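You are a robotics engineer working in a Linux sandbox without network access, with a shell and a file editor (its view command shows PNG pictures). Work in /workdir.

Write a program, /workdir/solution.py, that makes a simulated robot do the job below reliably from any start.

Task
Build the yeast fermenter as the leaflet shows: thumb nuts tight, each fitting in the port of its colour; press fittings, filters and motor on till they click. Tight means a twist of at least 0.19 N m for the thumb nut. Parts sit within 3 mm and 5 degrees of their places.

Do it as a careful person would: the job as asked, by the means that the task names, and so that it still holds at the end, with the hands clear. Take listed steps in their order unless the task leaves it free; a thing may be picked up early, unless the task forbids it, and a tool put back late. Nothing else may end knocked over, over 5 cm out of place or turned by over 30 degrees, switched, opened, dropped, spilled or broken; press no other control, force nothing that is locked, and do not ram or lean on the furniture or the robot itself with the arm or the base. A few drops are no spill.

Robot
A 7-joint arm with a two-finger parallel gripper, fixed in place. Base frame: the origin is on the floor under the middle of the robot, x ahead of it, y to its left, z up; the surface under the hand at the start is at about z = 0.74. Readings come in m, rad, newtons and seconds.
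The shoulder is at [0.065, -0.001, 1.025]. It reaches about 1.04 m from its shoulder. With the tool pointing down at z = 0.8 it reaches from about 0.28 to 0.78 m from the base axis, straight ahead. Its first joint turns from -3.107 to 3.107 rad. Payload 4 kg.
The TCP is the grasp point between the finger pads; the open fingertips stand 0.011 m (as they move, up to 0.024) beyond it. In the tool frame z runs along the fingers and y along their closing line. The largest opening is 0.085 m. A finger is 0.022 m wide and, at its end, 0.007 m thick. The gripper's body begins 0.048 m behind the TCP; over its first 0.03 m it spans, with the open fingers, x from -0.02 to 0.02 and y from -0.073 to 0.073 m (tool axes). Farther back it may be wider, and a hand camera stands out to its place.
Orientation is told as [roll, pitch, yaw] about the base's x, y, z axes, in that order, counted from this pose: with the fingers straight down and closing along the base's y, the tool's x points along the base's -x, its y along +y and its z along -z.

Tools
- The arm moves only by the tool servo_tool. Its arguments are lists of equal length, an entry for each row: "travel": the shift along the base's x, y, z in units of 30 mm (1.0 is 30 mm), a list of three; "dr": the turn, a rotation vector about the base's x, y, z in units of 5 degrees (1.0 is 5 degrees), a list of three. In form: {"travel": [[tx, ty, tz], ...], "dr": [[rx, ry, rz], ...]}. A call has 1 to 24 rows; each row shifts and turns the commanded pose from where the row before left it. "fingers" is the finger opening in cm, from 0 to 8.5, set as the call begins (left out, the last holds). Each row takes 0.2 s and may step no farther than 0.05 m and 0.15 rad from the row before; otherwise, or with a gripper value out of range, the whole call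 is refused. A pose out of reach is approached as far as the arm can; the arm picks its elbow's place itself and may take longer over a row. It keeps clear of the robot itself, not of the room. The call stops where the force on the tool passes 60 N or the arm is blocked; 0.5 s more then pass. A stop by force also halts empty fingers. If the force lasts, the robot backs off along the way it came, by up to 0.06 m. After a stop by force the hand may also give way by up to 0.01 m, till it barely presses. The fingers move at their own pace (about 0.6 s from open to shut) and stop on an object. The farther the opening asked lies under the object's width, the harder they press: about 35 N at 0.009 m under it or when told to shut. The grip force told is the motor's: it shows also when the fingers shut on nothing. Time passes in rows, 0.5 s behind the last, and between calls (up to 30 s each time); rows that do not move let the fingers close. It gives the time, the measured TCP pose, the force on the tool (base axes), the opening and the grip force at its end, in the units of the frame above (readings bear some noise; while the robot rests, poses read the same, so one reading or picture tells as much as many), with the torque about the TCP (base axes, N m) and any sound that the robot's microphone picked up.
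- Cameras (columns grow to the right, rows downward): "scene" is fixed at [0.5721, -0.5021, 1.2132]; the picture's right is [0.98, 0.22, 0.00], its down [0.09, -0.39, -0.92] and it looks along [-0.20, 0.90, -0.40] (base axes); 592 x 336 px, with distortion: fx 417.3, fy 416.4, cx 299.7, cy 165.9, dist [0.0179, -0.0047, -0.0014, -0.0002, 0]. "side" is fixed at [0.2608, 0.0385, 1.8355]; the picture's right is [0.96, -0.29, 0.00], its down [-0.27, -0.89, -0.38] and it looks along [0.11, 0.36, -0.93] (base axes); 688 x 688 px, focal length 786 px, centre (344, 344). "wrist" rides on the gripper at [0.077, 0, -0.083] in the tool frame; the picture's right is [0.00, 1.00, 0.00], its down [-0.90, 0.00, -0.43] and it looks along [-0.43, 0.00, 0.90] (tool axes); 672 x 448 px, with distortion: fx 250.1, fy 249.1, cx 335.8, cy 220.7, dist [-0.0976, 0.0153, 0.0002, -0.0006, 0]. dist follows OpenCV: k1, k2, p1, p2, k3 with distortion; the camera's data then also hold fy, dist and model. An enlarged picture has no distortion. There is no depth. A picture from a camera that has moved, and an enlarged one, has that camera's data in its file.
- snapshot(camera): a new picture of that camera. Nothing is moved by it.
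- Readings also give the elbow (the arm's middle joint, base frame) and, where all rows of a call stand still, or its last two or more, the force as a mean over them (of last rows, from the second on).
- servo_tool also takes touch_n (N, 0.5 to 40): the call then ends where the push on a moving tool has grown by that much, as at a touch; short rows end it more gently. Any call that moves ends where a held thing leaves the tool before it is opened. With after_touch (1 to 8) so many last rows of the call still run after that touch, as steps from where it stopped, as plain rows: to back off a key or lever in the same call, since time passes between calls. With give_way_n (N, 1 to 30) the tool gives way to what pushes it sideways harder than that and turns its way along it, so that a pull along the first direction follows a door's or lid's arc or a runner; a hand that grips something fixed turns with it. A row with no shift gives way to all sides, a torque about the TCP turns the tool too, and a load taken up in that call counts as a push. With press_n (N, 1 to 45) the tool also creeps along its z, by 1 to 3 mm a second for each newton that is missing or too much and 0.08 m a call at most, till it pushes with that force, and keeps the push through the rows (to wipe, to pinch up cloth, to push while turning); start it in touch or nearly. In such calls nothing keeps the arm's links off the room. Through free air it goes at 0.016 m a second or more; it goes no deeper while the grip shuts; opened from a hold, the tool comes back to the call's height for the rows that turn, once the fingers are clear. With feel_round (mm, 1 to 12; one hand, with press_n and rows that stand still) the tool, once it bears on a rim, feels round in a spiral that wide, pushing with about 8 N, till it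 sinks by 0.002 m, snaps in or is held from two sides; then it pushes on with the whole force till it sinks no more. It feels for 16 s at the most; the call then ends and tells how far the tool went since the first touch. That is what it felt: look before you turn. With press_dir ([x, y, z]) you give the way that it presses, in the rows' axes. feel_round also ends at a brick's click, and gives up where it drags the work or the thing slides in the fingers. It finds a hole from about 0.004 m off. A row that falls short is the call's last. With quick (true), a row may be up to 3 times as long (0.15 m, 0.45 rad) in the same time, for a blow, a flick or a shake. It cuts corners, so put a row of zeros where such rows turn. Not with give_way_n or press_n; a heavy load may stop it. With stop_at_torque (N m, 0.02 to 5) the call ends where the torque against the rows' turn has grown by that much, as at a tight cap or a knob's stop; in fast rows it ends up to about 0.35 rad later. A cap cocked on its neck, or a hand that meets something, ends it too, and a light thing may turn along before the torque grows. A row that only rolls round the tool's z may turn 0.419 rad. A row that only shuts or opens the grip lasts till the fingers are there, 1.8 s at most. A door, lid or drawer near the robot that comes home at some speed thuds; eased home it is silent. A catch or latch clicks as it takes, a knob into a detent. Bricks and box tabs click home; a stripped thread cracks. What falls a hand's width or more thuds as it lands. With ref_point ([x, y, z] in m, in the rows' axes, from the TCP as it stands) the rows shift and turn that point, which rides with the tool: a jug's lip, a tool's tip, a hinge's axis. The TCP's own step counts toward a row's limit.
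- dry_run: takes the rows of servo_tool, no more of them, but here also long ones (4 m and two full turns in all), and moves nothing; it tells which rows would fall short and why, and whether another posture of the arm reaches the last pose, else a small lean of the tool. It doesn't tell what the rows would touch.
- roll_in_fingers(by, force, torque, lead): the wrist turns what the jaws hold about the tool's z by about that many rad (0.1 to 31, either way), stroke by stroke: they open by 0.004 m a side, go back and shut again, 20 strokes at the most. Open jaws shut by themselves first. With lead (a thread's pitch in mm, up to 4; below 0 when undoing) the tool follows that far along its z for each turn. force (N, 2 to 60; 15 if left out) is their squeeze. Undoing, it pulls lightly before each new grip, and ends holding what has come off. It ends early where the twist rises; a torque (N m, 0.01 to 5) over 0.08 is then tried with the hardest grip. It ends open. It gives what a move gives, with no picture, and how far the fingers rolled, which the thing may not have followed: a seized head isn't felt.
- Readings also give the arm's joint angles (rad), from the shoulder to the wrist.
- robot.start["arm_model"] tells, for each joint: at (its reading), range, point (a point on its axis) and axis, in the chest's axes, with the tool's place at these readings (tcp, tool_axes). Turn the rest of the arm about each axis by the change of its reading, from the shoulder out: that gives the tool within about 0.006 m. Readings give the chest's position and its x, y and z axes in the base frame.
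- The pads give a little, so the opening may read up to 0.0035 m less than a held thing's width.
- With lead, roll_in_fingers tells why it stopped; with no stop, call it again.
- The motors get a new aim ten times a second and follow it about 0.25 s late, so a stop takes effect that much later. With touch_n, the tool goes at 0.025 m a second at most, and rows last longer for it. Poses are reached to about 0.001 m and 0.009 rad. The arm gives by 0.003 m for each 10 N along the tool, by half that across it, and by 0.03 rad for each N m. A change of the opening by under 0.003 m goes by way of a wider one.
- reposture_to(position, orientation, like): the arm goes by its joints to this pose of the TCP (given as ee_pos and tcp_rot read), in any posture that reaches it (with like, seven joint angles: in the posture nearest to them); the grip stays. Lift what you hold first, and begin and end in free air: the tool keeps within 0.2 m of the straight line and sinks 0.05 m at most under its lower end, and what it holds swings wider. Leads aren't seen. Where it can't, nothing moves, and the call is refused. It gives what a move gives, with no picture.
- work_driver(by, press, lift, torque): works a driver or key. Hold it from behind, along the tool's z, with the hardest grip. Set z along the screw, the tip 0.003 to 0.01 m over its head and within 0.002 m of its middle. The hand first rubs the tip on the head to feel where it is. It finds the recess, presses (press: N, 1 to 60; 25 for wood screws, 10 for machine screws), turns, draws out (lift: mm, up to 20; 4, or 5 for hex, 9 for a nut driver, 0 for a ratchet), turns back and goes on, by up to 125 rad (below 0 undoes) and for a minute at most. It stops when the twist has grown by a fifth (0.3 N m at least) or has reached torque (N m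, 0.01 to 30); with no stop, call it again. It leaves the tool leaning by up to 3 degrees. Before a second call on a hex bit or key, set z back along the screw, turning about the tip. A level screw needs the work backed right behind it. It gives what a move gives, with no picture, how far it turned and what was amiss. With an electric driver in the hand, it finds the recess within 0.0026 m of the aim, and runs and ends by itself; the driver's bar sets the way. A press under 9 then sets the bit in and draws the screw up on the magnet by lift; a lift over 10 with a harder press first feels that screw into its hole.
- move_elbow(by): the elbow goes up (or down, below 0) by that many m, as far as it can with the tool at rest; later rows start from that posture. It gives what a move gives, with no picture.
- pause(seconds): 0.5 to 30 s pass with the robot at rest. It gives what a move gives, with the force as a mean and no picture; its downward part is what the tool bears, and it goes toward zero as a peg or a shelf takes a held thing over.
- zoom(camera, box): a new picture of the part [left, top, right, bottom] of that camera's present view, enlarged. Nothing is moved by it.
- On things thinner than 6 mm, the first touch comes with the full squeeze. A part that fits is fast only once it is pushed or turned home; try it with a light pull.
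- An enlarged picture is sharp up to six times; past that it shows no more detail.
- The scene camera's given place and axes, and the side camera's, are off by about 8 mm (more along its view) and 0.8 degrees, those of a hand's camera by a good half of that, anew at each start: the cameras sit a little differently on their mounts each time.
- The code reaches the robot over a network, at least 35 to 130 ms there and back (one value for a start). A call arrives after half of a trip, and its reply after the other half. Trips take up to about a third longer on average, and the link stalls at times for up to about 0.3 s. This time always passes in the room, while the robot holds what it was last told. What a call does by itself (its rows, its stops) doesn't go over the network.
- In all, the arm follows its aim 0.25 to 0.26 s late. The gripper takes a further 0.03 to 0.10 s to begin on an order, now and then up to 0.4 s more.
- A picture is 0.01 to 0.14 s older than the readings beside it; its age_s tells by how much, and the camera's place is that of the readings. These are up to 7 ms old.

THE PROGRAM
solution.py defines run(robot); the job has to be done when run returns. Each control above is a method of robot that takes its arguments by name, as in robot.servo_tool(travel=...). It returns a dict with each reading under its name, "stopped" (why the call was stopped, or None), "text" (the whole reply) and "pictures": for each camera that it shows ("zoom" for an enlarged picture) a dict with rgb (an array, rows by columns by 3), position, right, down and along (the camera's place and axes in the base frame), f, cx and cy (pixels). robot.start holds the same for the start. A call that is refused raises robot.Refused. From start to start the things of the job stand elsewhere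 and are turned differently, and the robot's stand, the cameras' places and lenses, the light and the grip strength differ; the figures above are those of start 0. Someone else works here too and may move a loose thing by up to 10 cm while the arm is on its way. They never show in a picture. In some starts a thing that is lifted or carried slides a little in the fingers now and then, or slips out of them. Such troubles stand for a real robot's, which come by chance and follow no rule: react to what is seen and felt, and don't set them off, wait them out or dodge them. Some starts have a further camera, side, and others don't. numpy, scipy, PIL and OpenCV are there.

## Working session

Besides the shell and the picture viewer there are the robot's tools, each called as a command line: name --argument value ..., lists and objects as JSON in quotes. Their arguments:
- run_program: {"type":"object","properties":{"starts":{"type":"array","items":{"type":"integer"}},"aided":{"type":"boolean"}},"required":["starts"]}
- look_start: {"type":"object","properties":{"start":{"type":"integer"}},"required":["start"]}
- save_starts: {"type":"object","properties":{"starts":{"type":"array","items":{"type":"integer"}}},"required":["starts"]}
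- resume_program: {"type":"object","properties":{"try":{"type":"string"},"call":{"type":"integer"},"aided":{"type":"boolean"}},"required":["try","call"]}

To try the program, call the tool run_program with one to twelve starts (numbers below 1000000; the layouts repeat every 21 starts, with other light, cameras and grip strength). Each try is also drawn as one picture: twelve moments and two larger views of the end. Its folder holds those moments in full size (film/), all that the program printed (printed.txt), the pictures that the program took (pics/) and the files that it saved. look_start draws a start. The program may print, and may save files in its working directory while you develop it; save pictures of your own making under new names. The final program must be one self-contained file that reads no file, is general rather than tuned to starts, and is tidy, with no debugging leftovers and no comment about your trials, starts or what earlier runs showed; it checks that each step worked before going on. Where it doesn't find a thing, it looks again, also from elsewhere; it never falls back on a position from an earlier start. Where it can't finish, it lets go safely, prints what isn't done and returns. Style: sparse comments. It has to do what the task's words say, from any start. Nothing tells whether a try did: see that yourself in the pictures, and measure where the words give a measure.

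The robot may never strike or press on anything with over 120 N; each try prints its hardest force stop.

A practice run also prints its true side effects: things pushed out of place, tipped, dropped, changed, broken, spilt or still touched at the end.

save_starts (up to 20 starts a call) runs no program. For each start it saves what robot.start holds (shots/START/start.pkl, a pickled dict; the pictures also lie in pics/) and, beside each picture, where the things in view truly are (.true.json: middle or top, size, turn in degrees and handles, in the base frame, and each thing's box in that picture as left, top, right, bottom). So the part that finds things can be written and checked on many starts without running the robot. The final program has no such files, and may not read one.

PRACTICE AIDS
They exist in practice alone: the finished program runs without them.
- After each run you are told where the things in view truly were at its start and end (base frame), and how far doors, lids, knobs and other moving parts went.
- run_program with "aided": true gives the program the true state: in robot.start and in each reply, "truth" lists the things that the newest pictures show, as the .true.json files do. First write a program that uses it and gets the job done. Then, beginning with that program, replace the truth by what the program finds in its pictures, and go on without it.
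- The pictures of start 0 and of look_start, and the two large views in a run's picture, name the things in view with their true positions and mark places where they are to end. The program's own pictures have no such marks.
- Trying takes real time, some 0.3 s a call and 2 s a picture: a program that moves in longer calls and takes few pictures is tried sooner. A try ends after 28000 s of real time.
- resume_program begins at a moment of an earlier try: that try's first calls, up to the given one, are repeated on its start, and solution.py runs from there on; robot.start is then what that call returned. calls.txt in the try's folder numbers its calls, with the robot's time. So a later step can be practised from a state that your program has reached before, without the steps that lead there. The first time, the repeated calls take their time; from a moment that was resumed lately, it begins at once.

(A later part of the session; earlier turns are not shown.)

```bash
cd /workdir && cat src/d_arm.py
```

```text
# ---------------------------------------------------------------- the arm

SHOULDER = np.array([60.0, 0.0, 1025.0])
UPPER_ARM, FOREARM, WRIST = 420.8, 314.4, 309.5


def wrist_roll(hand):
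    """About what the last joint reads at this pose."""
    return wrap(np.pi + hand.yaw - bearing(hand.p - SHOULDER))


def reach_margin(hand):
    """How far the pose lies inside the arm's reach."""
    out = hand.p - WRIST * hand.R[:, 2] - SHOULDER
    length = np.linalg.norm(out)
    bend = np.arccos(np.clip((length ** 2 + FOREARM ** 2 - UPPER_ARM ** 2) / (2 * length * FOREARM), -1, 1))
    forearm = polar(1.0, bearing(out)) * np.cos(slope := np.arcsin(out[2] / length) - bend) + UP * np.sin(slope)
    flex = np.arccos(np.clip(forearm @ hand.R[:, 2], -1, 1))
    return min(UPPER_ARM + FOREARM - 8 - length, length - 255, 200 * (2.0 - flex))


def hand_cloud(opening):
    """Points on the outside of the hand, in tool axes."""
    tip, half = fingertips(opening), opening / 2
    finger = [(11, half, tip - 36), (11, half, tip), (11, half + 7, tip), (11, half + 13.5, tip - 8),
              (11, half + 14, tip - 30), (19, half + 16, tip - 38), (14, half + 34, tip - 42),
              (14, 64 + 0.13 * opening, -62), (14, 64 + 0.13 * opening, -85)]
    knuckle = [(19, half + 1, tip - 38), (19, 13, -48), (20, 0, -48), (38, 0, -78)]
    points = [straight(np.multiply(a, [sx, sy, 1.0]), np.multiply(b, [sx, sy, 1.0]) + 1e-3, 7)[0]
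              for chain in (finger, knuckle) for a, b in zip(chain, chain[1:]) for sx in (-1, 0, 1) for sy in (-1, 1)]
    points += [np.multiply(finger[1:3], [sx, sy, 1]) for sx in (-1, 1) for sy in (-1, 1)]
    around = np.arange(24) * np.pi / 12
    points += [polar(r, around, z) for r, z in ((40, -80), (44, -110), (47, -150), (48, -200), (48, -260))]
    points += [np.array([(x, y, z) for x in np.linspace(45, 100, 7) for y in np.linspace(-20, 20, 5) for z in (-66, -110)])]
    return np.concatenate(points)


def beside(points, obstacles):
    """How far each point lies beside and above each upright capsule (x1, y1, x2, y2, radius, top)."""
    o = np.array(obstacles).reshape(-1, 6)
    run = o[:, 2:4] - o[:, :2]

    def side(points):
        q = points[:, None, :2] - o[:, :2]
        t = np.clip((q * run).sum(-1) / ((run * run).sum(-1) + 1e-9), 0, 1)
        return np.linalg.norm(q - t[..., None] * run, axis=-1) - o[:, 4]

    middle = points.mean(0)
    near = side(middle[None])[0] < np.hypot(*(points - middle)[:, :2].T).max() + 30
    near &= o[:, 5] > points[:, 2].min() - 30
    o, run = o[near], run[near]
    return side(points), points[:, 2:] - o[:, 5]


def clearance(points, obstacles):
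    side, above = beside(points, obstacles)
    apart = np.where((side > 0) & (above > 0), np.hypot(side, above), np.maximum(side, above))
    return apart.min(initial=30.0)


def rise_needed(points, obstacles):
    side, above = beside(points, obstacles)
    return np.max(18 - above[side < 20], initial=BENCH + 30 - points[:, 2].min())


def paced(corners, step):
    """Rows along a chain of poses, with a gentle start and stop."""
    pairs = list(zip(corners, corners[1:]))
    turns = [twist(b.R @ a.R.T) for a, b in pairs]
    costs = [max(np.linalg.norm(b.p - a.p) / step, np.linalg.norm(w) / 0.14, 1e-6) for (a, b), w in zip(pairs, turns)]
    marks = np.concatenate([[0], np.cumsum(costs)])
    if marks[-1] < 0.01:
        return []
    shares = np.ones(int(np.ceil(marks[-1])) + 1)
    shares[[0, -1]] = 0.5
    poses = []
    for mark in np.cumsum(shares) / shares.sum() * marks[-1]:
        k = min(np.searchsorted(marks, mark), len(pairs)) - 1
        (a, b), s = pairs[k], (mark - marks[k]) / costs[k]
        poses.append(Pose(a.p + (b.p - a.p) * s, spin(turns[k] * s) @ a.R))
    return poses


class Arm:
    def __init__(self, robot):
        self.robot, self.reply = robot, robot.start
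        self.aim = self.hand
        self.mount = CAMERA
        self.lens = Lens(robot.start["pictures"]["wrist"])
        self.heard = ""

    @property
    def hand(self):
        R = Rotation.from_euler("xyz", self.reply["tcp_rot"]).as_matrix() @ FINGERS_DOWN
        return Pose(np.array(self.reply["ee_pos"]) * 1000, R)

    @property
    def opening(self):
        return self.reply["grip_width"] * 1000

    @property
    def force(self):
        return np.array(self.reply.get("mean force", self.reply["force"]))

    def call(self, control, **arguments):
        self.reply = getattr(self.robot, control)(**arguments)
        self.heard += self.reply["text"]
        return self.reply

    def follow(self, poses, opening=None, **options):
        """Moves through the poses, one to a row; tells why it stopped short, if it did."""
        if opening is not None:
            options["fingers"] = float(np.clip(opening, 0, 85)) / 10
        for first in range(0, len(poses), 24):
            chain = [self.aim, *poses[first:first + 24]]
            self.call("servo_tool", **options,
                      travel=[((b.p - a.p) / 30).tolist() for a, b in zip(chain, chain[1:])],
                      dr=[(twist(b.R @ a.R.T) / np.radians(5)).tolist() for a, b in zip(chain, chain[1:])])
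            hand, self.aim = self.hand, chain[-1]
            if (self.reply["stopped"] or "press_n" in options or abs(hand.p - self.aim.p).max() > 3
                    or abs(twist(hand.R @ self.aim.R.T)).max() > 0.03):
                self.aim = hand
            if self.reply["stopped"]:
                break
        return self.reply["stopped"]

    def line(self, goal, step=40.0, rest=0, **options):
        start = self.aim
        shift, rotation = goal.p - start.p, twist(goal.R @ start.R.T)
        rows = int(max(1, np.ceil(np.linalg.norm(shift) / step), np.ceil(np.linalg.norm(rotation) / 0.12)))
        poses = [Pose(start.p + shift * k / rows, spin(rotation * k / rows) @ start.R) for k in range(1, rows + 1)]
        return self.follow(poses + [goal] * rest, **options)

    def fingers(self, opening):
        self.follow([self.aim], opening)

    def wait(self, rows=3):
        self.follow([self.aim] * rows)

    def way(self, goal, height):
        """Poses across to the goal, no lower than the height, turning the way that the wrist allows."""
        start = self.aim
        roll = self.reply["joint angles"][6]
        roll += wrap(wrist_roll(start) - roll)
        swing = wrap(bearing(goal.p - SHOULDER) - bearing(start.p - SHOULDER))
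        yaw = wrist_roll(goal) - roll + swing
        leans = [turn(-pose.yaw) @ pose.R for pose in (start, goal)]
        tipping = twist(leans[1] @ leans[0].T)
        poses = []
        for s in np.linspace(0, 1, 31):
            p = start.p + (goal.p - start.p) * s
            pose = Pose([*p[:2], max(p[2], height)], turn(start.yaw + yaw * s) @ spin(tipping * s) @ leans[0])
            outward = polar(2.0, bearing(p - SHOULDER)) * (1 if gap(p, SHOULDER) < 400 else -1)
            for _ in range(80):
                if reach_margin(pose) < 0:
                    pose = pose.shifted(outward)
            poses.append(pose)
        return poses

    def travel(self, goal, body, obstacles, step=44.0, **options):
        """Up as far as the body (points in tool axes) needs to pass the obstacles, across and down."""
        height = 0.0
        for _ in range(4):
            way = self.way(goal, height)
            needed = [pose.p[2] + rise for pose in way if (rise := rise_needed(pose(body), obstacles)) > 0.5]
            if not needed:
                break
            height = max(needed)
        rows = paced([self.aim, way[0]], step) + paced(way, step) + paced([way[-1], goal], step)
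        if self.follow(rows + [goal], **options):
            raise Trouble(f"the arm stopped on its way: {self.reply['stopped']}")
        if abs(self.reply["joint angles"][2]) > 0.6:
            self.call("move_elbow", by=0.3)
            self.aim = self.hand
            self.line(goal)

    def reposture(self, goal):
        """Goes to the goal with the elbow up and the wrist in the middle of its range."""
        like = [float(bearing(goal.p - SHOULDER)), 0.2, 0.0, 1.5, 0.0, 1.2, float(wrist_roll(goal))]
        orientation = Rotation.from_matrix(goal.R @ FINGERS_DOWN).as_euler("xyz")
        self.call("reposture_to", position=(goal.p / 1000).tolist(), orientation=orientation.tolist(), like=like)
        self.aim = self.hand

    def view_of(self, points):
        """A wrist picture, enlarged to show just these points."""
        pixels = self.lens.project((self.hand @ self.mount).inv()(points))
        low, high = np.clip(pixels.min(0), 0, self.lens.size), np.clip(pixels.max(0), 0, self.lens.size)
        return self.view((low + high) / 2 / self.lens.size, np.clip(((high - low) / self.lens.size).max(), 1 / 6, 1))

    def view(self, middle=(0.5, 0.5), share=1.0):
        if share > 0.95:
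            picture = self.robot.snapshot(camera="wrist")["pictures"]["wrist"]
        else:
            middle = np.clip(middle, share / 2, 1 - share / 2)
            box = np.concatenate([(middle + side * share / 2) * self.lens.size for side in (-1, 1)])
            picture = self.robot.zoom(camera="wrist", box=box.round().astype(int).tolist())["pictures"]["zoom"]
        return View(picture, Pose(self.hand.p, camera_axes(picture) @ CAMERA.R.T), self.mount, self.opening)
```

```bash
cd /workdir && cat src/c_vision.py src/e_search.py
```

```text
# ---------------------------------------------------------------- pictures

CAMERA = Pose([76.8, 0.0, -83.06], spin([0.0, np.radians(-25.5), 0.0]) @ turn(np.pi / 2))


def fingertips(opening):
    """How far the fingertips stand beyond the TCP."""
    return np.sqrt(57.15 ** 2 - (opening / 2 - 5.5) ** 2) - 33.0


def in_hand_body(points, opening):
    x, y, back = abs(points[..., 0]), abs(points[..., 1]) - opening / 2, fingertips(opening) - points[..., 2]
    pads = (x < 12) & (y > -0.4) & (y < 15) & (back > -1)
    links = (x < 21) & (y > -1.5 - 0.6 * np.maximum(back - 40, 0) * (opening > 20)) & (back > 36)
    links &= (y < 24 + 1.3 * (back - 36)) & (y + opening / 2 < 78)
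    return pads | links | ((x < 22) & (y + opening / 2 < 45) & (points[..., 2] < -46))


class Lens:
    def __init__(self, picture):
        self.focal = np.float32([picture["f"], picture.get("fy", picture["f"])])
        self.centre = np.float32([picture["cx"] - 0.5, picture["cy"] - 0.5])
        self.dist = picture.get("dist")
        self.size = np.array(picture["rgb"].shape[1::-1])

    def project(self, points):
        depth = np.maximum(points[..., 2], 1e-3)
        x, y = points[..., 0] / depth, points[..., 1] / depth
        if self.dist is not None:
            k1, k2, p1, p2, k3 = self.dist
            x, y = np.clip(x, -50, 50), np.clip(y, -50, 50)
            r2 = x * x + y * y
            k = 1 + r2 * (k1 + r2 * (k2 + r2 * k3))
            x, y = x * k + 2 * p1 * x * y + p2 * (r2 + 2 * x * x), y * k + p1 * (r2 + 2 * y * y) + 2 * p2 * x * y
        return np.stack([x * self.focal[0] + self.centre[0], y * self.focal[1] + self.centre[1]], -1)

    def shows(self, pixels, border=3):
        return ((pixels > border) & (pixels < self.size - 1 - border)).all(-1)


def camera_axes(picture):
    u, _, vt = np.linalg.svd(np.column_stack([picture["right"], picture["down"], picture["along"]]))
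    return u @ vt


def sample(image, pixels, how=cv2.INTER_LINEAR):
    pixels = np.clip(pixels, -9, 9999).astype(np.float32)
    return cv2.remap(image, pixels, None, how, borderMode=cv2.BORDER_CONSTANT)


def edge_directions(image, floor):
    """Doubled-angle direction of the colour gradient, of length near 1 on any clear edge."""
    gx, gy = (cv2.Sobel(image, cv2.CV_32F, *order, scale=1 / 8) for order in ((1, 0), (0, 1)))
    xx, yy, xy = (cv2.transform(a * b, np.ones((1, 3), np.float32)) for a, b in ((gx, gx), (gy, gy), (gx, gy)))
    strength = xx + yy + floor ** 2
    return cv2.merge([(xx - yy) / strength, 2 * xy / strength])


@lru_cache(maxsize=6)
def smoothed(view):
    return cv2.GaussianBlur(view.rgb.astype(np.float32), (0, 0), 0.7)


@lru_cache(maxsize=3)
def edge_field(view, blur):
    return cv2.GaussianBlur(edge_directions(smoothed(view), 2.0), (0, 0), max(blur, 0.5))


class View:
    """A wrist picture, with the hand's pose and the camera's place on the hand."""

    def __init__(self, picture, hand, mount, opening):
        self.rgb, self.lens, self.hand, self.opening = picture["rgb"], Lens(picture), hand, opening
        self.mount(mount)

    def mount(self, mount):
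        self.camera = self.hand @ mount
        self.to_camera = self.camera.inv()

    def project(self, points):
        return self.lens.project(self.to_camera(points))

    def scale(self, point):
        return self.lens.focal[0] / max(self.to_camera(point)[2], 20.0)

    def shows(self, points):
        """Which of the points lie in the picture, and not behind the hand."""
        shown = self.lens.shows(self.project(points))
        out = points[shown] - self.camera.p
        depths = np.minimum(np.linspace(30, 170, 36), np.linalg.norm(out, axis=1, keepdims=True) - 0.6)
        rays = self.camera.p + unit(out)[:, None] * depths[..., None]
        shown[shown] = ~in_hand_body(self.hand.inv()(rays), self.opening).any(1)
        return shown

    def outline(self, model, pose, hiding=()):
        """The model's edges that this view should show, in the model's axes."""
        points, tangents = model.edges(pose.inv()(self.camera.p))
        rays = sight_lines(pose(points), self.camera.p)
        seen = self.shows(pose(points))
        for other, place in hiding:
            seen &= ~other.holds(place.inv()(rays)).any(1)
        return points[seen], tangents[seen]

    def normals(self, points, tangents):
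        pixels = self.project(points)
        along = unit(self.project(points + 0.05 * tangents) - pixels)
        return pixels, np.stack([-along[..., 1], along[..., 0]], -1)

    def agreement(self, points, tangents, places, blur):
        """For each row of places, how well edges run there as they do at the points."""
        n = self.normals(points, tangents)[1]
        seen = sample(edge_field(self, round(blur, 1)), self.lens.project(places))
        return seen[..., 0] @ (n[:, 0] ** 2 - n[:, 1] ** 2) + seen[..., 1] @ (2 * n[:, 0] * n[:, 1])

    def snap(self, points, tangents, reach):
        """The nearest strong edge across each point: pixels, normals and weights."""
        pixels, n = self.normals(points, tangents)
        along = np.stack([n[:, 1], -n[:, 0]], 1)
        steps = np.arange(-np.ceil(1.5 * reach) - 1, np.ceil(1.5 * reach) + 1.1, 0.5)
        across = pixels[:, None] + n[:, None] * steps[:, None]
        colours = sum(sample(smoothed(self), across + along[:, None] * k, cv2.INTER_CUBIC) for k in (-1.5, 0, 1.5)) / 3
        slope, steps = np.linalg.norm(colours[:, 2:] - colours[:, :-2], axis=2), steps[1:-1]
        peak = np.zeros(slope.shape, bool)
        peak[:, 1:-1] = (slope[:, 1:-1] >= slope[:, 2:]) & (slope[:, 1:-1] > slope[:, :-2])
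        peak &= self.lens.shows(across[:, 1:-1], 2)
        best = (peak * np.sqrt(slope) * np.exp(-0.5 * (steps / reach) ** 2)).argmax(1).clip(1, len(steps) - 2)
        rows = np.arange(len(best))
        before, top, after = (slope[rows, best + k] for k in (-1, 0, 1))
        offset = steps[best] + 0.25 * (before - after) / np.minimum(before - 2 * top + after, -1e-6)
        found = peak[rows, best]
        return pixels + n * np.where(found, offset, 0)[:, None], n, found * np.clip((top - 1.0) / 3, 0, 1)


def settle(residuals, x, weights, tolerance):
    """Robust least squares; x is in units of its prior spread."""
    for _ in range(3):
        r = residuals(x)
        J = np.stack([(residuals(x + 1e-3 * e) - r) / 1e-3 for e in np.eye(len(x))], 1)
        w = weights / (1 + (r / tolerance) ** 2) ** 2
        x = x - np.linalg.solve(J.T @ (J * w[:, None]) + np.eye(len(x)), J.T @ (w * r) + x)
    return x


class Freedom:
    """How far a pose may be off: shifts and turns in the given axes, about a pivot."""

    def __init__(self, pose, spread, axes=np.eye(3), pivot=None):
        self.pose, self.spread, self.axes = pose, np.array(spread, float), axes
        self.pivot = pose.p if pivot is None else pivot

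    def at(self, change):
        return self.pose.turned(self.axes @ change[3:], self.pivot).shifted(self.axes @ change[:3])

    def scores(self, views, model, changes, blur, hiding=()):
        R = spin(changes[:, 3:] @ self.axes.T)
        origins = R @ (self.pose.p - self.pivot) + self.pivot + changes[:, :3] @ self.axes.T
        score = np.zeros(len(changes))
        for view in views:
            points, tangents = view.outline(model, self.pose, hiding)
            if len(points):
                stride = 1 + len(points) // 200
                points, tangents = points[::stride], tangents[::stride]
                turns = (view.to_camera.R @ R @ self.pose.R).astype(np.float32)
                places = (turns.reshape(-1, 3) @ points.T.astype(np.float32)).reshape(len(R), 3, -1)
                places += view.to_camera(origins)[..., None]
                score += stride * view.agreement(self.pose(points), tangents @ self.pose.R.T, np.swapaxes(places, 1, 2),
                                                 blur * view.scale(self.pose(points.mean(0))))
        return score


def grid(*ranges):
    """All combinations of changes, from a (reach, step) or None for each of the six freedoms."""
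    axes = [np.zeros(1) if r is None else np.arange(-int(r[0] / r[1]), int(r[0] / r[1]) + 1) * r[1] for r in ranges]
    return np.stack(np.meshgrid(*axes, indexing="ij"), -1).reshape(-1, 6)


def refine(views, model, freedom, change, hiding=(), reaches=(1.2, 0.7, 0.4, 0.3)):
    """Pulls the model onto the edges; gives its pose and the share of its edges that are there."""
    x = change / np.maximum(freedom.spread, 1e-9)
    shown = [(view, *view.outline(model, freedom.at(change), hiding)) for view in views]
    shown = [(view, points, tangents) for view, points, tangents in shown if len(points) > 15]
    if not shown:
        return freedom.pose, 0.0
    scales = [view.scale(freedom.at(change)(points.mean(0))) for view, points, _ in shown]
    for reach in reaches:
        pose = freedom.at(x * freedom.spread)
        snapped = [view.snap(pose(points), tangents @ pose.R.T, max(reach * scale, 1.2))
                   for (view, points, tangents), scale in zip(shown, scales)]

        def residuals(x):
            moved = freedom.at(x * freedom.spread)
            return np.concatenate([((view.project(moved(points)) - pixels) * n).sum(1) / max(0.3 * scale, 1.0)
                                   for (view, points, _), (pixels, n, _), scale in zip(shown, snapped, scales)])

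        weights = np.concatenate([w for _, _, w in snapped])
        x = settle(residuals, x, weights, max(reach / 0.3, 1.0))
    return freedom.at(x * freedom.spread), float(np.mean(weights * (abs(residuals(x)) < 0.9)))


def fit(views, model, freedom, changes=None, blur=0.6, hiding=(), tries=3):
    """Refines the best few of the changes."""
    starts = [np.zeros(6)]
    if changes is not None:
        score, lever = freedom.scores(views, model, changes, blur, hiding), 0.4 * model.height + model.radius
        starts = []
        while len(starts) < tries and score.max() > -np.inf:
            starts.append(changes[score.argmax()])
            score[(abs(changes - starts[-1]) * np.repeat([1, lever], 3)).max(1) < 3.5 * blur] = -np.inf
    return max((refine(views, model, freedom, start, hiding) for start in starts), key=lambda found: found[1])


def calibrate(views, model, pose, mount):
    """The camera's place on the hand, from several views of one still thing."""
    spread = np.array([6, 6, 9, 0.01, 0.01, 0.01, 5, 5, 0.5, 0, 0, 0.05])
    freedom = Freedom(pose, spread[6:])

    def apply(x):
        change = x * spread
        moved = mount @ Pose(change[:3], spin(change[3:6]))
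        for view in views:
            view.mount(moved)
        return moved, freedom.at(change[6:])

    # Each view is matched by itself first, since the camera's error displaces the thing differently in each.
    x, snapped, shown = np.zeros(12), [], []
    for view in views:
        alone = Freedom(pose, [9, 9, 9, 0.02, 0.02, 0.05])
        seen, _ = fit([view], model, alone, grid((15, 1.5), (15, 1.5), (6, 6), None, None, (0.04, 0.04)), 1.1)
        shown.append(view.outline(model, seen))
        snapped.append(view.snap(seen(shown[-1][0]), shown[-1][1] @ seen.R.T, 1.5))

    def residuals(x):
        seen = apply(x)[1]
        return np.concatenate([((view.project(seen(points)) - pixels) * n).sum(1)
                               for view, (points, _), (pixels, n, _) in zip(views, shown, snapped)])

    for tolerance in (50, 6, 2, 1, 1):
        weights = np.concatenate([w for _, _, w in snapped])
        x = settle(residuals, x, weights, tolerance)
        moved, seen = apply(x)
        if tolerance <= 2:
            snapped = [view.snap(seen(points), tangents @ seen.R.T, 1.3) for view, (points, tangents) in zip(views, shown)]
    still = Freedom(seen, np.zeros(6))
    return moved, seen, min(refine([view], model, still, np.zeros(6), reaches=(0.3,))[1] for view in views)


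# ---------------------------------------------------------------- finding things

HUES = dict(red=(3, 11), orange=(24, 10), yellow=(47, 12), green=(132, 26), blue=(218, 22))
BENCH_COLOUR = np.float32([86, 104, 88])


def ramp(value, low, high):
    return np.clip((value - low) / (high - low), 0, 1)


def greenness(rgb):
    return 1 - (rgb[..., 0] + rgb[..., 2]) / (2 * rgb[..., 1] + 1)


def white_balance(views):
    """Gains that bring the bench to its usual colour."""
    pixels = np.concatenate([view.rgb[::8, ::8].reshape(-1, 3) for view in views]).astype(np.float32)
    bench = pixels[(greenness(pixels) > 0.08) & (pixels[:, 1] > 45)]
    return BENCH_COLOUR / np.median(bench, 0) if len(bench) > 100 else np.ones(3, np.float32)


def likeness(rgb, colour):
    """From 0 to 1, how well balanced pixels match a named colour."""
    hue, saturation, value = cv2.split(cv2.cvtColor(rgb, cv2.COLOR_RGB2HSV))
    if colour == "black":
        return ramp(value, 85, 65)
    if colour == "white":
        return ramp(value, 65, 95) * ramp(saturation, 0.28, 0.2) * ramp(greenness(rgb), 0.08, 0.05)
    middle, spread = HUES[colour]
    off = 180 - abs(abs(hue - middle) - 180)
    return ramp(off, spread + 4, spread - 2) * ramp(saturation, 0.27, 0.38) * ramp(value, 30, 45)


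def colour_matches(views, points, colour, gains):
    """The mean likeness at each point, over the views that show it."""
    shown = np.array([view.shows(points) for view in views])
    matches = [likeness(sample(smoothed(view), view.project(points)[None]) * gains, colour)[0] for view in views]
    return (shown * matches).sum(0) / np.maximum(shown.sum(0), 1)


def matched(image, kernel):
    return fftconvolve(image, kernel, "same")


class Look(NamedTuple):
    """What marks a standing thing from above: rims (radius, height), and a face (colour, inner, outer, height)."""
    rims: tuple
    face: tuple = ()


class Map:
    """Pictures laid flat on level planes over a square of the bench."""
    CELL, BLOCK = 1.25, 8

    def __init__(self, views, middle, reach, gains):
        self.views, self.gains = views, gains
        blocks = int(np.ceil(reach / self.CELL / self.BLOCK))
        steps = (np.arange(2 * blocks) - blocks + 0.5) * self.BLOCK * self.CELL
        self.points = np.stack(np.broadcast_arrays(middle[0] + steps, middle[1] + steps[:, None], 0.0), -1)
        self.corner = self.points[0, 0] - np.array([1, 1, 0]) * (self.BLOCK - 1) / 2 * self.CELL
        self.size = 2 * blocks * self.BLOCK

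    def layer(self, z, feature, depth):
        """The mean of a feature of the pictures, as they show the plane at this height."""
        total, count = np.zeros((depth, self.size, self.size), np.float32), np.full((self.size, self.size), 0.25, np.float32)
        points = self.points + z * UP
        for view in self.views:
            shown = view.shows(points).astype(np.uint8)
            x, y, w, h = cv2.boundingRect(shown)
            if min(w, h) < 2:
                continue
            pixels = cv2.resize(view.project(points[y:y + h, x:x + w]).astype(np.float32), (w * self.BLOCK, h * self.BLOCK))
            weight = cv2.resize(np.pad(np.float32(shown[y:y + h, x:x + w]), 1), None, fx=self.BLOCK, fy=self.BLOCK)
            weight = ramp(weight[self.BLOCK:-self.BLOCK, self.BLOCK:-self.BLOCK], 0.7, 1.0)
            flat = cv2.GaussianBlur(cv2.transform(np.float32(sample(view.rgb, pixels)), np.diag(self.gains)), (0, 0), 0.8)
            area = np.s_[..., y * self.BLOCK:(y + h) * self.BLOCK, x * self.BLOCK:(x + w) * self.BLOCK]
            total[area] += weight * np.array(cv2.split(feature(flat)))
            count[area] += weight
        return total / count

    def colour(self, z, colour):
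        return self.layer(z, lambda flat: likeness(flat, colour), 1)[0]

    def point(self, cell, z):
        return self.corner + [cell[0] * self.CELL, cell[1] * self.CELL, z]

    def around(self, radius):
        steps = np.arange(-int(radius / self.CELL), int(radius / self.CELL) + 1, dtype=np.float32) * self.CELL
        return np.hypot(steps, steps[:, None]), np.arctan2(steps[:, None], steps)

    @lru_cache(maxsize=2)
    def scores(self, look, z, blur):
        score = 0.0
        for height in {height for _, height in look.rims}:
            directions = self.layer(z + height, lambda flat: edge_directions(flat, 2.0), 2)
            radii = [radius for radius, level in look.rims if level == height]
            out, angle = self.around(max(radii) + 3 * blur)
            bands = [np.exp(-0.5 * ((out - radius) / blur) ** 2) for radius in radii]
            band = sum(band / band.sum() for band in bands) / len(look.rims)
            score += matched(directions[0], band * np.cos(2 * angle)) + matched(directions[1], band * np.sin(2 * angle))
        if look.face:
            colour, inner, outer, height = look.face
            out = self.around(outer)[0]
            face = np.float32((out >= inner) & (out <= outer))
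            score *= matched(self.colour(z + height, colour), face / face.sum())
        return score

    def candidates(self, look, z, taken, blur):
        """The likeliest places for a thing standing at this height, away from the taken (point, radius) spots."""
        score, found = self.scores(look, z, blur).copy(), []
        for point, radius in taken:
            cv2.circle(score, np.round((point - self.corner)[:2] / self.CELL).astype(int), int(radius / self.CELL), -1, -1)
        for _ in range(6):
            _, best, _, cell = cv2.minMaxLoc(score)
            if best < max(0.06, 0.45 * found[0][0] if found else 0):
                break
            found.append((best, self.point(cell, z)))
            cv2.circle(score, cell, int(max(8, look.rims[0][0] / 2) / self.CELL), -1, -1)
        return found

    def card(self, base):
        """Capsules over the leaflet, which leans back from the front edge of the largest pale patch behind the base."""
        pale = cv2.blur(self.colour(BENCH, "white"), (17, 17)) > 0.5
        patches = cv2.findContours(pale.astype(np.uint8), cv2.RETR_EXTERNAL, cv2.CHAIN_APPROX_SIMPLE)[0]
        middles = [base.inv()(self.point(patch[:, 0].mean(0), BENCH)) for patch in patches]
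        patches = [patch for patch, (x, y, _) in zip(patches, middles) if y > 140 and x < 0.4 * y]
        if not patches:
            return []
        hull = cv2.approxPolyDP(cv2.convexHull(max(patches, key=cv2.contourArea)), 8, True)[:, 0]
        corners = np.array([self.point(cell, 0.0) for cell in hull])
        a, b = max(zip(corners, np.roll(corners, -1, 0)), key=lambda edge: (edge[1] - edge[0]) @ base.R[:, 0])
        back = np.cross(UP, unit(b - a))
        return [(*(a + d * back)[:2], *(b + d * back)[:2], 10, BENCH + min(2.1 * (d + 10), 290)) for d in range(8, 170, 18)]
```

```bash
cd /workdir && sed -n 1,290p src/f_job.py
```

```text
# ---------------------------------------------------------------- the parts

BLOCK_TOP, RACK_TOP = 32.0, 122.0
FLOOR = Model(solid((200, -200), (200, 0)))


class Part:
    """A loose part. The fingertips reach down to `floor` on it and close across `width`, `off` from its axis.

    It rests at one of the heights `rests` over the bench, in a stand whose top is at `stand`.
    Its shape repeats after a turn by `period`, or is round.
    """

    def __init__(self, name, model, look, width, floor, pad=10.0, off=0.0, play=12.0, period=0.0,
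                 rests=(0.0,), stand=0.0, trust=0.55):
        self.name, self.model, self.look, self.period, self.trust = name, model, look, period, trust
        self.width, self.floor, self.pad, self.off, self.opening = width, floor, pad, off, width + play
        self.rests, self.stand = rests, stand
        self.pose, self.sunk, self.placed = None, 0.0, False

    def sunk_at(self, point):
        return max(BENCH + self.stand - point[2], 0.0) if point[2] > BENCH + 2 else 0.0

    def rest(self, pose):
        self.pose, self.sunk, self.placed = pose, self.sunk_at(pose.p), False

    def grip(self, yaw, tilt, side=1):
        R = hand_axes(yaw, tilt)
        height = self.floor + self.pad * np.cos(tilt) + 11 * abs(np.sin(tilt))
        point = self.pose([0, 0, height]) + side * self.off * R[:, 1]
        return Pose(point - (fingertips(self.width) - self.pad) * R[:, 2], R)

    @property
    def above_tips(self):
        return self.model.height - self.floor

    def hiding(self, pose, sunk):
        return [(FLOOR, pose.raised(sunk - 0.5))] if sunk else []

    def bounds(self, pose, margin, sunk=0.0):
        around = np.arange(16) * np.pi / 8
        heights = np.linspace(sunk - margin / 2, self.model.height + margin / 2, 4)
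        return pose(polar(self.model.radius + margin, around, heights[:, None]).reshape(-1, 3))


def kit():
    """The parts, in the order in which they are best told apart."""
    def probe(colour, model):
        return Part(colour + " probe", model, Look(((9.1, 134),), (colour, 0, 8, 134)), 18, 106, 12, rests=(22,), stand=RACK_TOP)

    def air_filter(colour):
        return Part(colour + " filter", FILTER, Look(((15, 28.7),), (colour, 6, 13, 30)), 30, 11, rests=(8, 0))

    def impeller(name):
        return Part(name, IMPELLER, Look(((17.5, 8), (8.6, 14), (4.5, 14)), ("white", 10, 16, 8)), 48, 2.5, 6,
                    play=14, period=np.pi / 3, rests=(8, 0))

    def nut(name):
        return Part(name, NUT, Look(((12.7, 16.5), (3.2, 16.5)), ("black", 0, 11, 16.5)), 25.5, 4, 7, play=16, trust=0.45)

    parts = [
        Part("base", BASE, Look(((90, 21), (60.5, 22), (55.3, 22)), ("white", 65, 85, 22)), 0, 0, period=2 * np.pi, trust=0.45),
        Part("head plate", PLATE, Look(((66, 8), (15, 28)), ("white", 52, 64, 8)), 30, 12, 9, play=9, period=2 * np.pi),
        Part("gasket", GASKET, Look(((64.7, 12), (55.5, 12)), ("red", 57, 63, 12)), 9.5, 2.5, 6, 60, 18, trust=0.3),
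        Part("cage", CAGE, Look(((54.5, 95.5), (51.5, 95.5), (54.5, 15.5))), 3, 86, 5, 53, 18, np.pi / 2, trust=0.45),
        Part("glass", GLASS, Look(((60, 120), (60, 0))), 4, 95, 12, 58, 16, trust=0.3),
        Part("motor", MOTOR, Look(((20, 73), (5.8, 81)), ("black", 8, 17, 75)), 40, 48, 13, trust=0.45),
        probe("yellow", THIN_PROBE), probe("green", PROBE), probe("red", PROBE),
        Part("sparger", SPARGER, Look(((9.1, 144),), ("blue", 5, 8, 144)), 18, 116, 12, rests=(12,), stand=RACK_TOP),
        air_filter("orange"), air_filter("blue"), impeller("lower impeller"), impeller("upper impeller"),
        Part("plug", PLUG, Look(((9.1, 44),), ("white", 0, 8, 44)), 18, 25, rests=(10, 0), stand=BLOCK_TOP),
        Part("spacer", SPACER, Look(((8, 28), (4.5, 28)), ("white", 5, 7.5, 28)), 16, 5, play=16, rests=(8, 0)),
        Part("condenser", CONDENSER, Look(((11, 73), (4, 81))), 22, 46, 12, rests=(10,), stand=BLOCK_TOP),
        Part("shaft", SHAFT, Look(((7, 34), (4, 131))), 8, 105, 15, play=22, rests=(4,), stand=BLOCK_TOP),
        nut("nut 1"), nut("nut 2"), nut("nut 3")]
    return {part.name: part for part in parts}


def capsule(a, b, radius, top):
    return (a[0], a[1], b[0], b[1], radius, top)


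def stand_under(parts, overhang, radius, top):
    points = [part.pose.p for part in parts if part.pose and part.sunk]
    if len(points) < 2:
        return []
    a, b = max(((a, b) for a in points for b in points), key=lambda ends: gap(*ends))
    return [capsule(a - overhang * unit(b - a), b + overhang * unit(b - a), radius, BENCH + top)]


# ---------------------------------------------------------------- looking and moving

class Bench:
    """Knows where the things are, and moves the hand among them."""

    def __init__(self, robot):
        self.arm = Arm(robot)
        self.parts = kit()
        self.base, self.plate = self.parts["base"], self.parts["head plate"]
        self.stands, self.gains = [], None
        self.held, self.in_hand = None, None

    def obstacles(self, but=None):
        found = list(self.stands)
        for part in self.parts.values():
            if part.pose and part not in (but, self.held) and not (part.placed and part.off):
                found += [capsule(part.pose(at), part.pose(at), r, part.pose(at)[2] + z) for at, r, z in part.model.posts]
        return found

    def travel(self, goal, opening=None):
        body = hand_cloud(max(self.arm.opening, opening or 0))[::2]
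        if self.held:
            body = np.concatenate([body, self.held.bounds(self.in_hand, 0)])
        self.arm.travel(goal, body, self.obstacles(), 36 if self.held else 44, opening=opening)

    def choose(self, candidates, opening, but=None, lift=30.0):
        """The best of (hand pose, extra cost) by reach, room around the hand and wrist angle."""
        cloud, obstacles, best, least = hand_cloud(opening), self.obstacles(but), None, np.inf
        for hand, cost in candidates:
            roll = abs(wrist_roll(hand))
            margin = min(reach_margin(hand), reach_margin(hand.raised(lift)))
            cost += 0.6 * max(15 - margin, 0) + 5 * roll + 60 * max(roll - 2.1, 0)
            if margin < 0 or roll > 2.75 or cost > least:
                continue
            points = hand(cloud)
            room = min(clearance(points, obstacles), 20 if points[:, 2].min() > BENCH + 1 else 0)
            cost += 1.2 * (20 - room) + 25 * max(4 - room, 0)
            if room > 0.5 and cost < least:
                best, least = hand, cost
        if best is None:
            raise Trouble("there is no way to reach it")
        return best

    def camera_at(self, azimuth, radius, height, tilt):
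        R = hand_axes(azimuth + np.pi, np.radians(tilt))
        return Pose(SHOULDER * [1, 1, 0] + polar(radius, azimuth, BENCH + height) - R @ CAMERA.p, R)

    def scan(self, *place):
        """Pictures of all that shows ahead of the fingers."""
        self.travel(self.camera_at(*place), None if self.held else 85)
        self.arm.wait(2)
        return [self.arm.view((across, 0.29), 0.5) for across in (0.29, 0.71)]

    def survey(self, shift=0.0):
        middle = bearing(self.base.pose.p - SHOULDER) + shift
        far = [(middle + np.radians(side), 500, 400, 27) for side in (-39, -13, 13, 39)]
        near = [(middle + np.radians(side), 430, 390, 0) for side in (42, 14, -14, -42)]
        return [view for place in far + near for view in self.scan(*place)]

    def facing(self, part, views, point):
        """The turn that suits a part standing at the point."""
        if part is self.plate:
            yaws = np.radians(np.arange(0, 360, 4))
            rims = polar(8.5, np.arange(6) * np.pi / 3)
            matches = [colour_matches(views, np.concatenate([Pose(point, turn(yaw))(PORTS[colour] + rims) for yaw in yaws]),
                                      colour, self.gains) for colour in HUES]
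            return yaws[np.sum(matches, 0).reshape(len(yaws), -1).sum(1).argmax()]
        changes = grid((2, 2), (2, 2), None, None, None, (0.28, 0.035))
        sectors = np.arange(0, part.period - 0.01, np.pi / 6)
        scores = [Freedom(Pose(point, turn(yaw)), np.zeros(6)).scores(views, part.model, changes, 1.2) for yaw in sectors]
        return max(((s.max(), yaw + changes[s.argmax(), 5]) for s, yaw in zip(scores, sectors)), default=(0, 0))[1]

    def tint(self, part, views, pose):
        """How well the part's face has its colour."""
        if not part.look.face:
            return 1.0
        colour, inner, outer, z = part.look.face
        points = pose(polar((inner + outer) / 2, np.arange(16) * np.pi / 8, z))
        shown = np.any([view.shows(points) for view in views], 0)
        return colour_matches(views, points, colour, self.gains)[shown].mean() if shown.any() else 0.5

    def merit(self, part, views, pose, share):
        """Above 1 where the part is surely there."""
        return share * (0.4 + 0.6 * self.tint(part, views, pose)) / part.trust

    def examine(self, part, views, point, slack):
        """The merit and pose of the part, standing about at the point."""
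        sunk = part.sunk_at(point)
        bounds = part.bounds(Pose(point), 0, sunk)
        worth = {view: view.shows(bounds).mean() ** 2 * view.scale(point) for view in views}
        views = [view for view in sorted(worth, key=worth.get)[-1 if slack > 5 else -3:] if worth[view]]
        if not views:
            return 0.0, None
        pose = Pose(point, turn(self.facing(part, views, point)))
        freedom = Freedom(pose, [slack, slack, slack if slack > 5 else 0.3, 0, 0, 0.1 if part.period else 0])
        changes = grid((slack, slack / 4), (slack, slack / 4), None, None, None, (0.06, 0.03) if part.period else None)
        pose, share = fit(views, part.model, freedom, changes, slack / 5, part.hiding(pose, sunk), 1)
        return self.merit(part, views, pose, share), Pose([*pose.p[:2], point[2]], pose.R)

    def find(self, part, chart, slack=3.0):
        """Looks for the part all over the map; tells if it is there."""
        taken = [(other.pose.p, other.model.radius * (0.8 if other is self.plate else 1) + 0.5 * part.model.radius)
                 for other in self.parts.values() if other.pose and other is not part and other is not self.held]
        points = (point for z in part.rests for _, point in chart.candidates(part.look, BENCH + z, taken, slack / 3))
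        best, most = None, 0.8
        for point in points:
            merit, pose = self.examine(part, chart.views, point, slack)
            if merit > most:
                best, most = pose, merit
            if most > 1.2:
                break
        if best:
            part.rest(best)
        return bool(best)

    def find_base(self):
        start = bearing(self.arm.hand.p - SHOULDER)
        try:
            self.arm.reposture(self.camera_at(start, 430, 500, 14))
        except self.arm.robot.Refused:
            pass
        for side in np.radians([0, 40, -40, 80, -80]):
            views = self.scan(start + side, 430, 500, 14)
            self.gains = white_balance(views)
            if self.find(self.base, Map(views, polar(500, start + side), 560, self.gains), 8.0):
                return
        raise Trouble("the base is nowhere to be seen")

    def calibrate(self):
        """Finds the camera's true place on the hand by looking at the head plate from all round."""
        pose, views = self.plate.pose, []
        for roll, x, y, z in ((0, 0, 0, 110), (1.6, 0, 0, 110), (0.8, 0, 170, 205), (-0.8, 0, -170, 205),
                              (-1.6, 0, 0, 110), (0, -60, 0, 205)):
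            R = hand_axes(bearing(pose.p - SHOULDER) + np.pi + roll)
            self.travel(Pose(pose.p + R @ [x, y, 0] + z * UP, R), 40)
            self.arm.wait(2)
            views.append(self.arm.view_of(self.plate.bounds(pose, 15)))
        mount, pose, share = calibrate(views, PLATE, pose, self.arm.mount)
        if share > 0.65:
            self.arm.mount = mount
            self.plate.rest(Pose([*pose.p[:2], BENCH], pose.R))
        return share > 0.65

    def chart(self, views):
        for view in views:
            view.mount(self.arm.mount)
        self.gains = white_balance(views)
        return Map(views, self.base.pose.p + polar(20, bearing(self.base.pose.p - SHOULDER)), 540, self.gains)

    def take_stock(self):
        self.find_base()
        for shift in (0.0, 0.2, -0.2):
            views = self.survey(shift)
            if self.find(self.plate, self.chart(views), 8.0) and self.calibrate():
                break
        else:
            raise Trouble("the head plate could not be measured")
        for shift in (0.2, -0.2, None):
            chart = self.chart(views)
            for part in self.parts.values():
                if part.pose is None or part is self.base:
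                    self.find(part, chart)
            missing = [name for name, part in self.parts.items() if part.pose is None]
            if not missing or shift is None:
                break
            views = self.survey(shift)
        rack = [self.parts[name] for name in ("red probe", "green probe", "yellow probe", "sparger")]
        block = [self.parts[name] for name in ("shaft", "condenser", "plug")]
        self.stands = stand_under(rack, 22, 18, RACK_TOP) + stand_under(block, 10, 28, BLOCK_TOP)
        self.measure_base()
        self.stands += chart.card(self.base.pose)

    def measure_base(self):
        base, views = self.base, []
        for roll in (-1.3, 0.0, 1.3):
            R = hand_axes(bearing(base.pose.p - SHOULDER) + np.pi + roll)
            self.travel(Pose(base.pose.p + R @ [-10, 0, 0] + 215 * UP, R), 85)
            self.arm.wait(2)
            views.append(self.arm.view_of(base.bounds(base.pose, 6)))
        changes = grid((4, 1), (4, 1), None, None, None, (0.06, 0.03))
        turns = [Freedom(base.pose @ Pose(R=turn(yaw)), [3, 3, 0.3, 0, 0, 0.05]) for yaw in np.radians([0, 115, -115, 130, -130])]
        pose, share = max((fit(views, BASE, freedom, changes, tries=1) for freedom in turns), key=lambda found: found[1])
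        if share < base.trust:
            raise Trouble("the base could not be measured")
        base.pose = Pose([*pose.p[:2], BENCH], pose.R)

    def measure(self, part, reach=9.0, rise=0.3):
        """The pose of a standing part that is near where it is thought to be, or None."""
        view = self.arm.view_of(part.bounds(part.pose, max(reach, rise) + 3, part.sunk))
        freedom = Freedom(part.pose, [reach, reach, rise, 0, 0, 0.2 if part.period else 0])
        changes = grid((reach, 1), (reach, 1), (rise, 1), None, None, (0.06, 0.03) if part.period else None)
        pose, share = fit([view], part.model, freedom, changes, hiding=part.hiding(part.pose, part.sunk))
        return pose if self.merit(part, [view], pose, share) > 0.9 else None

    def search(self, part):
        """Finds a part that is not where it was: first near there, then all over the bench."""
        if part.pose:
            azimuth, radius = bearing(part.pose.p - SHOULDER), gap(part.pose.p, SHOULDER)
            ahead = np.clip(radius - 130, 400, 560)
            tilt = np.clip(np.degrees(np.arctan2(radius - ahead, 360)) + 6, -6, 36)
```

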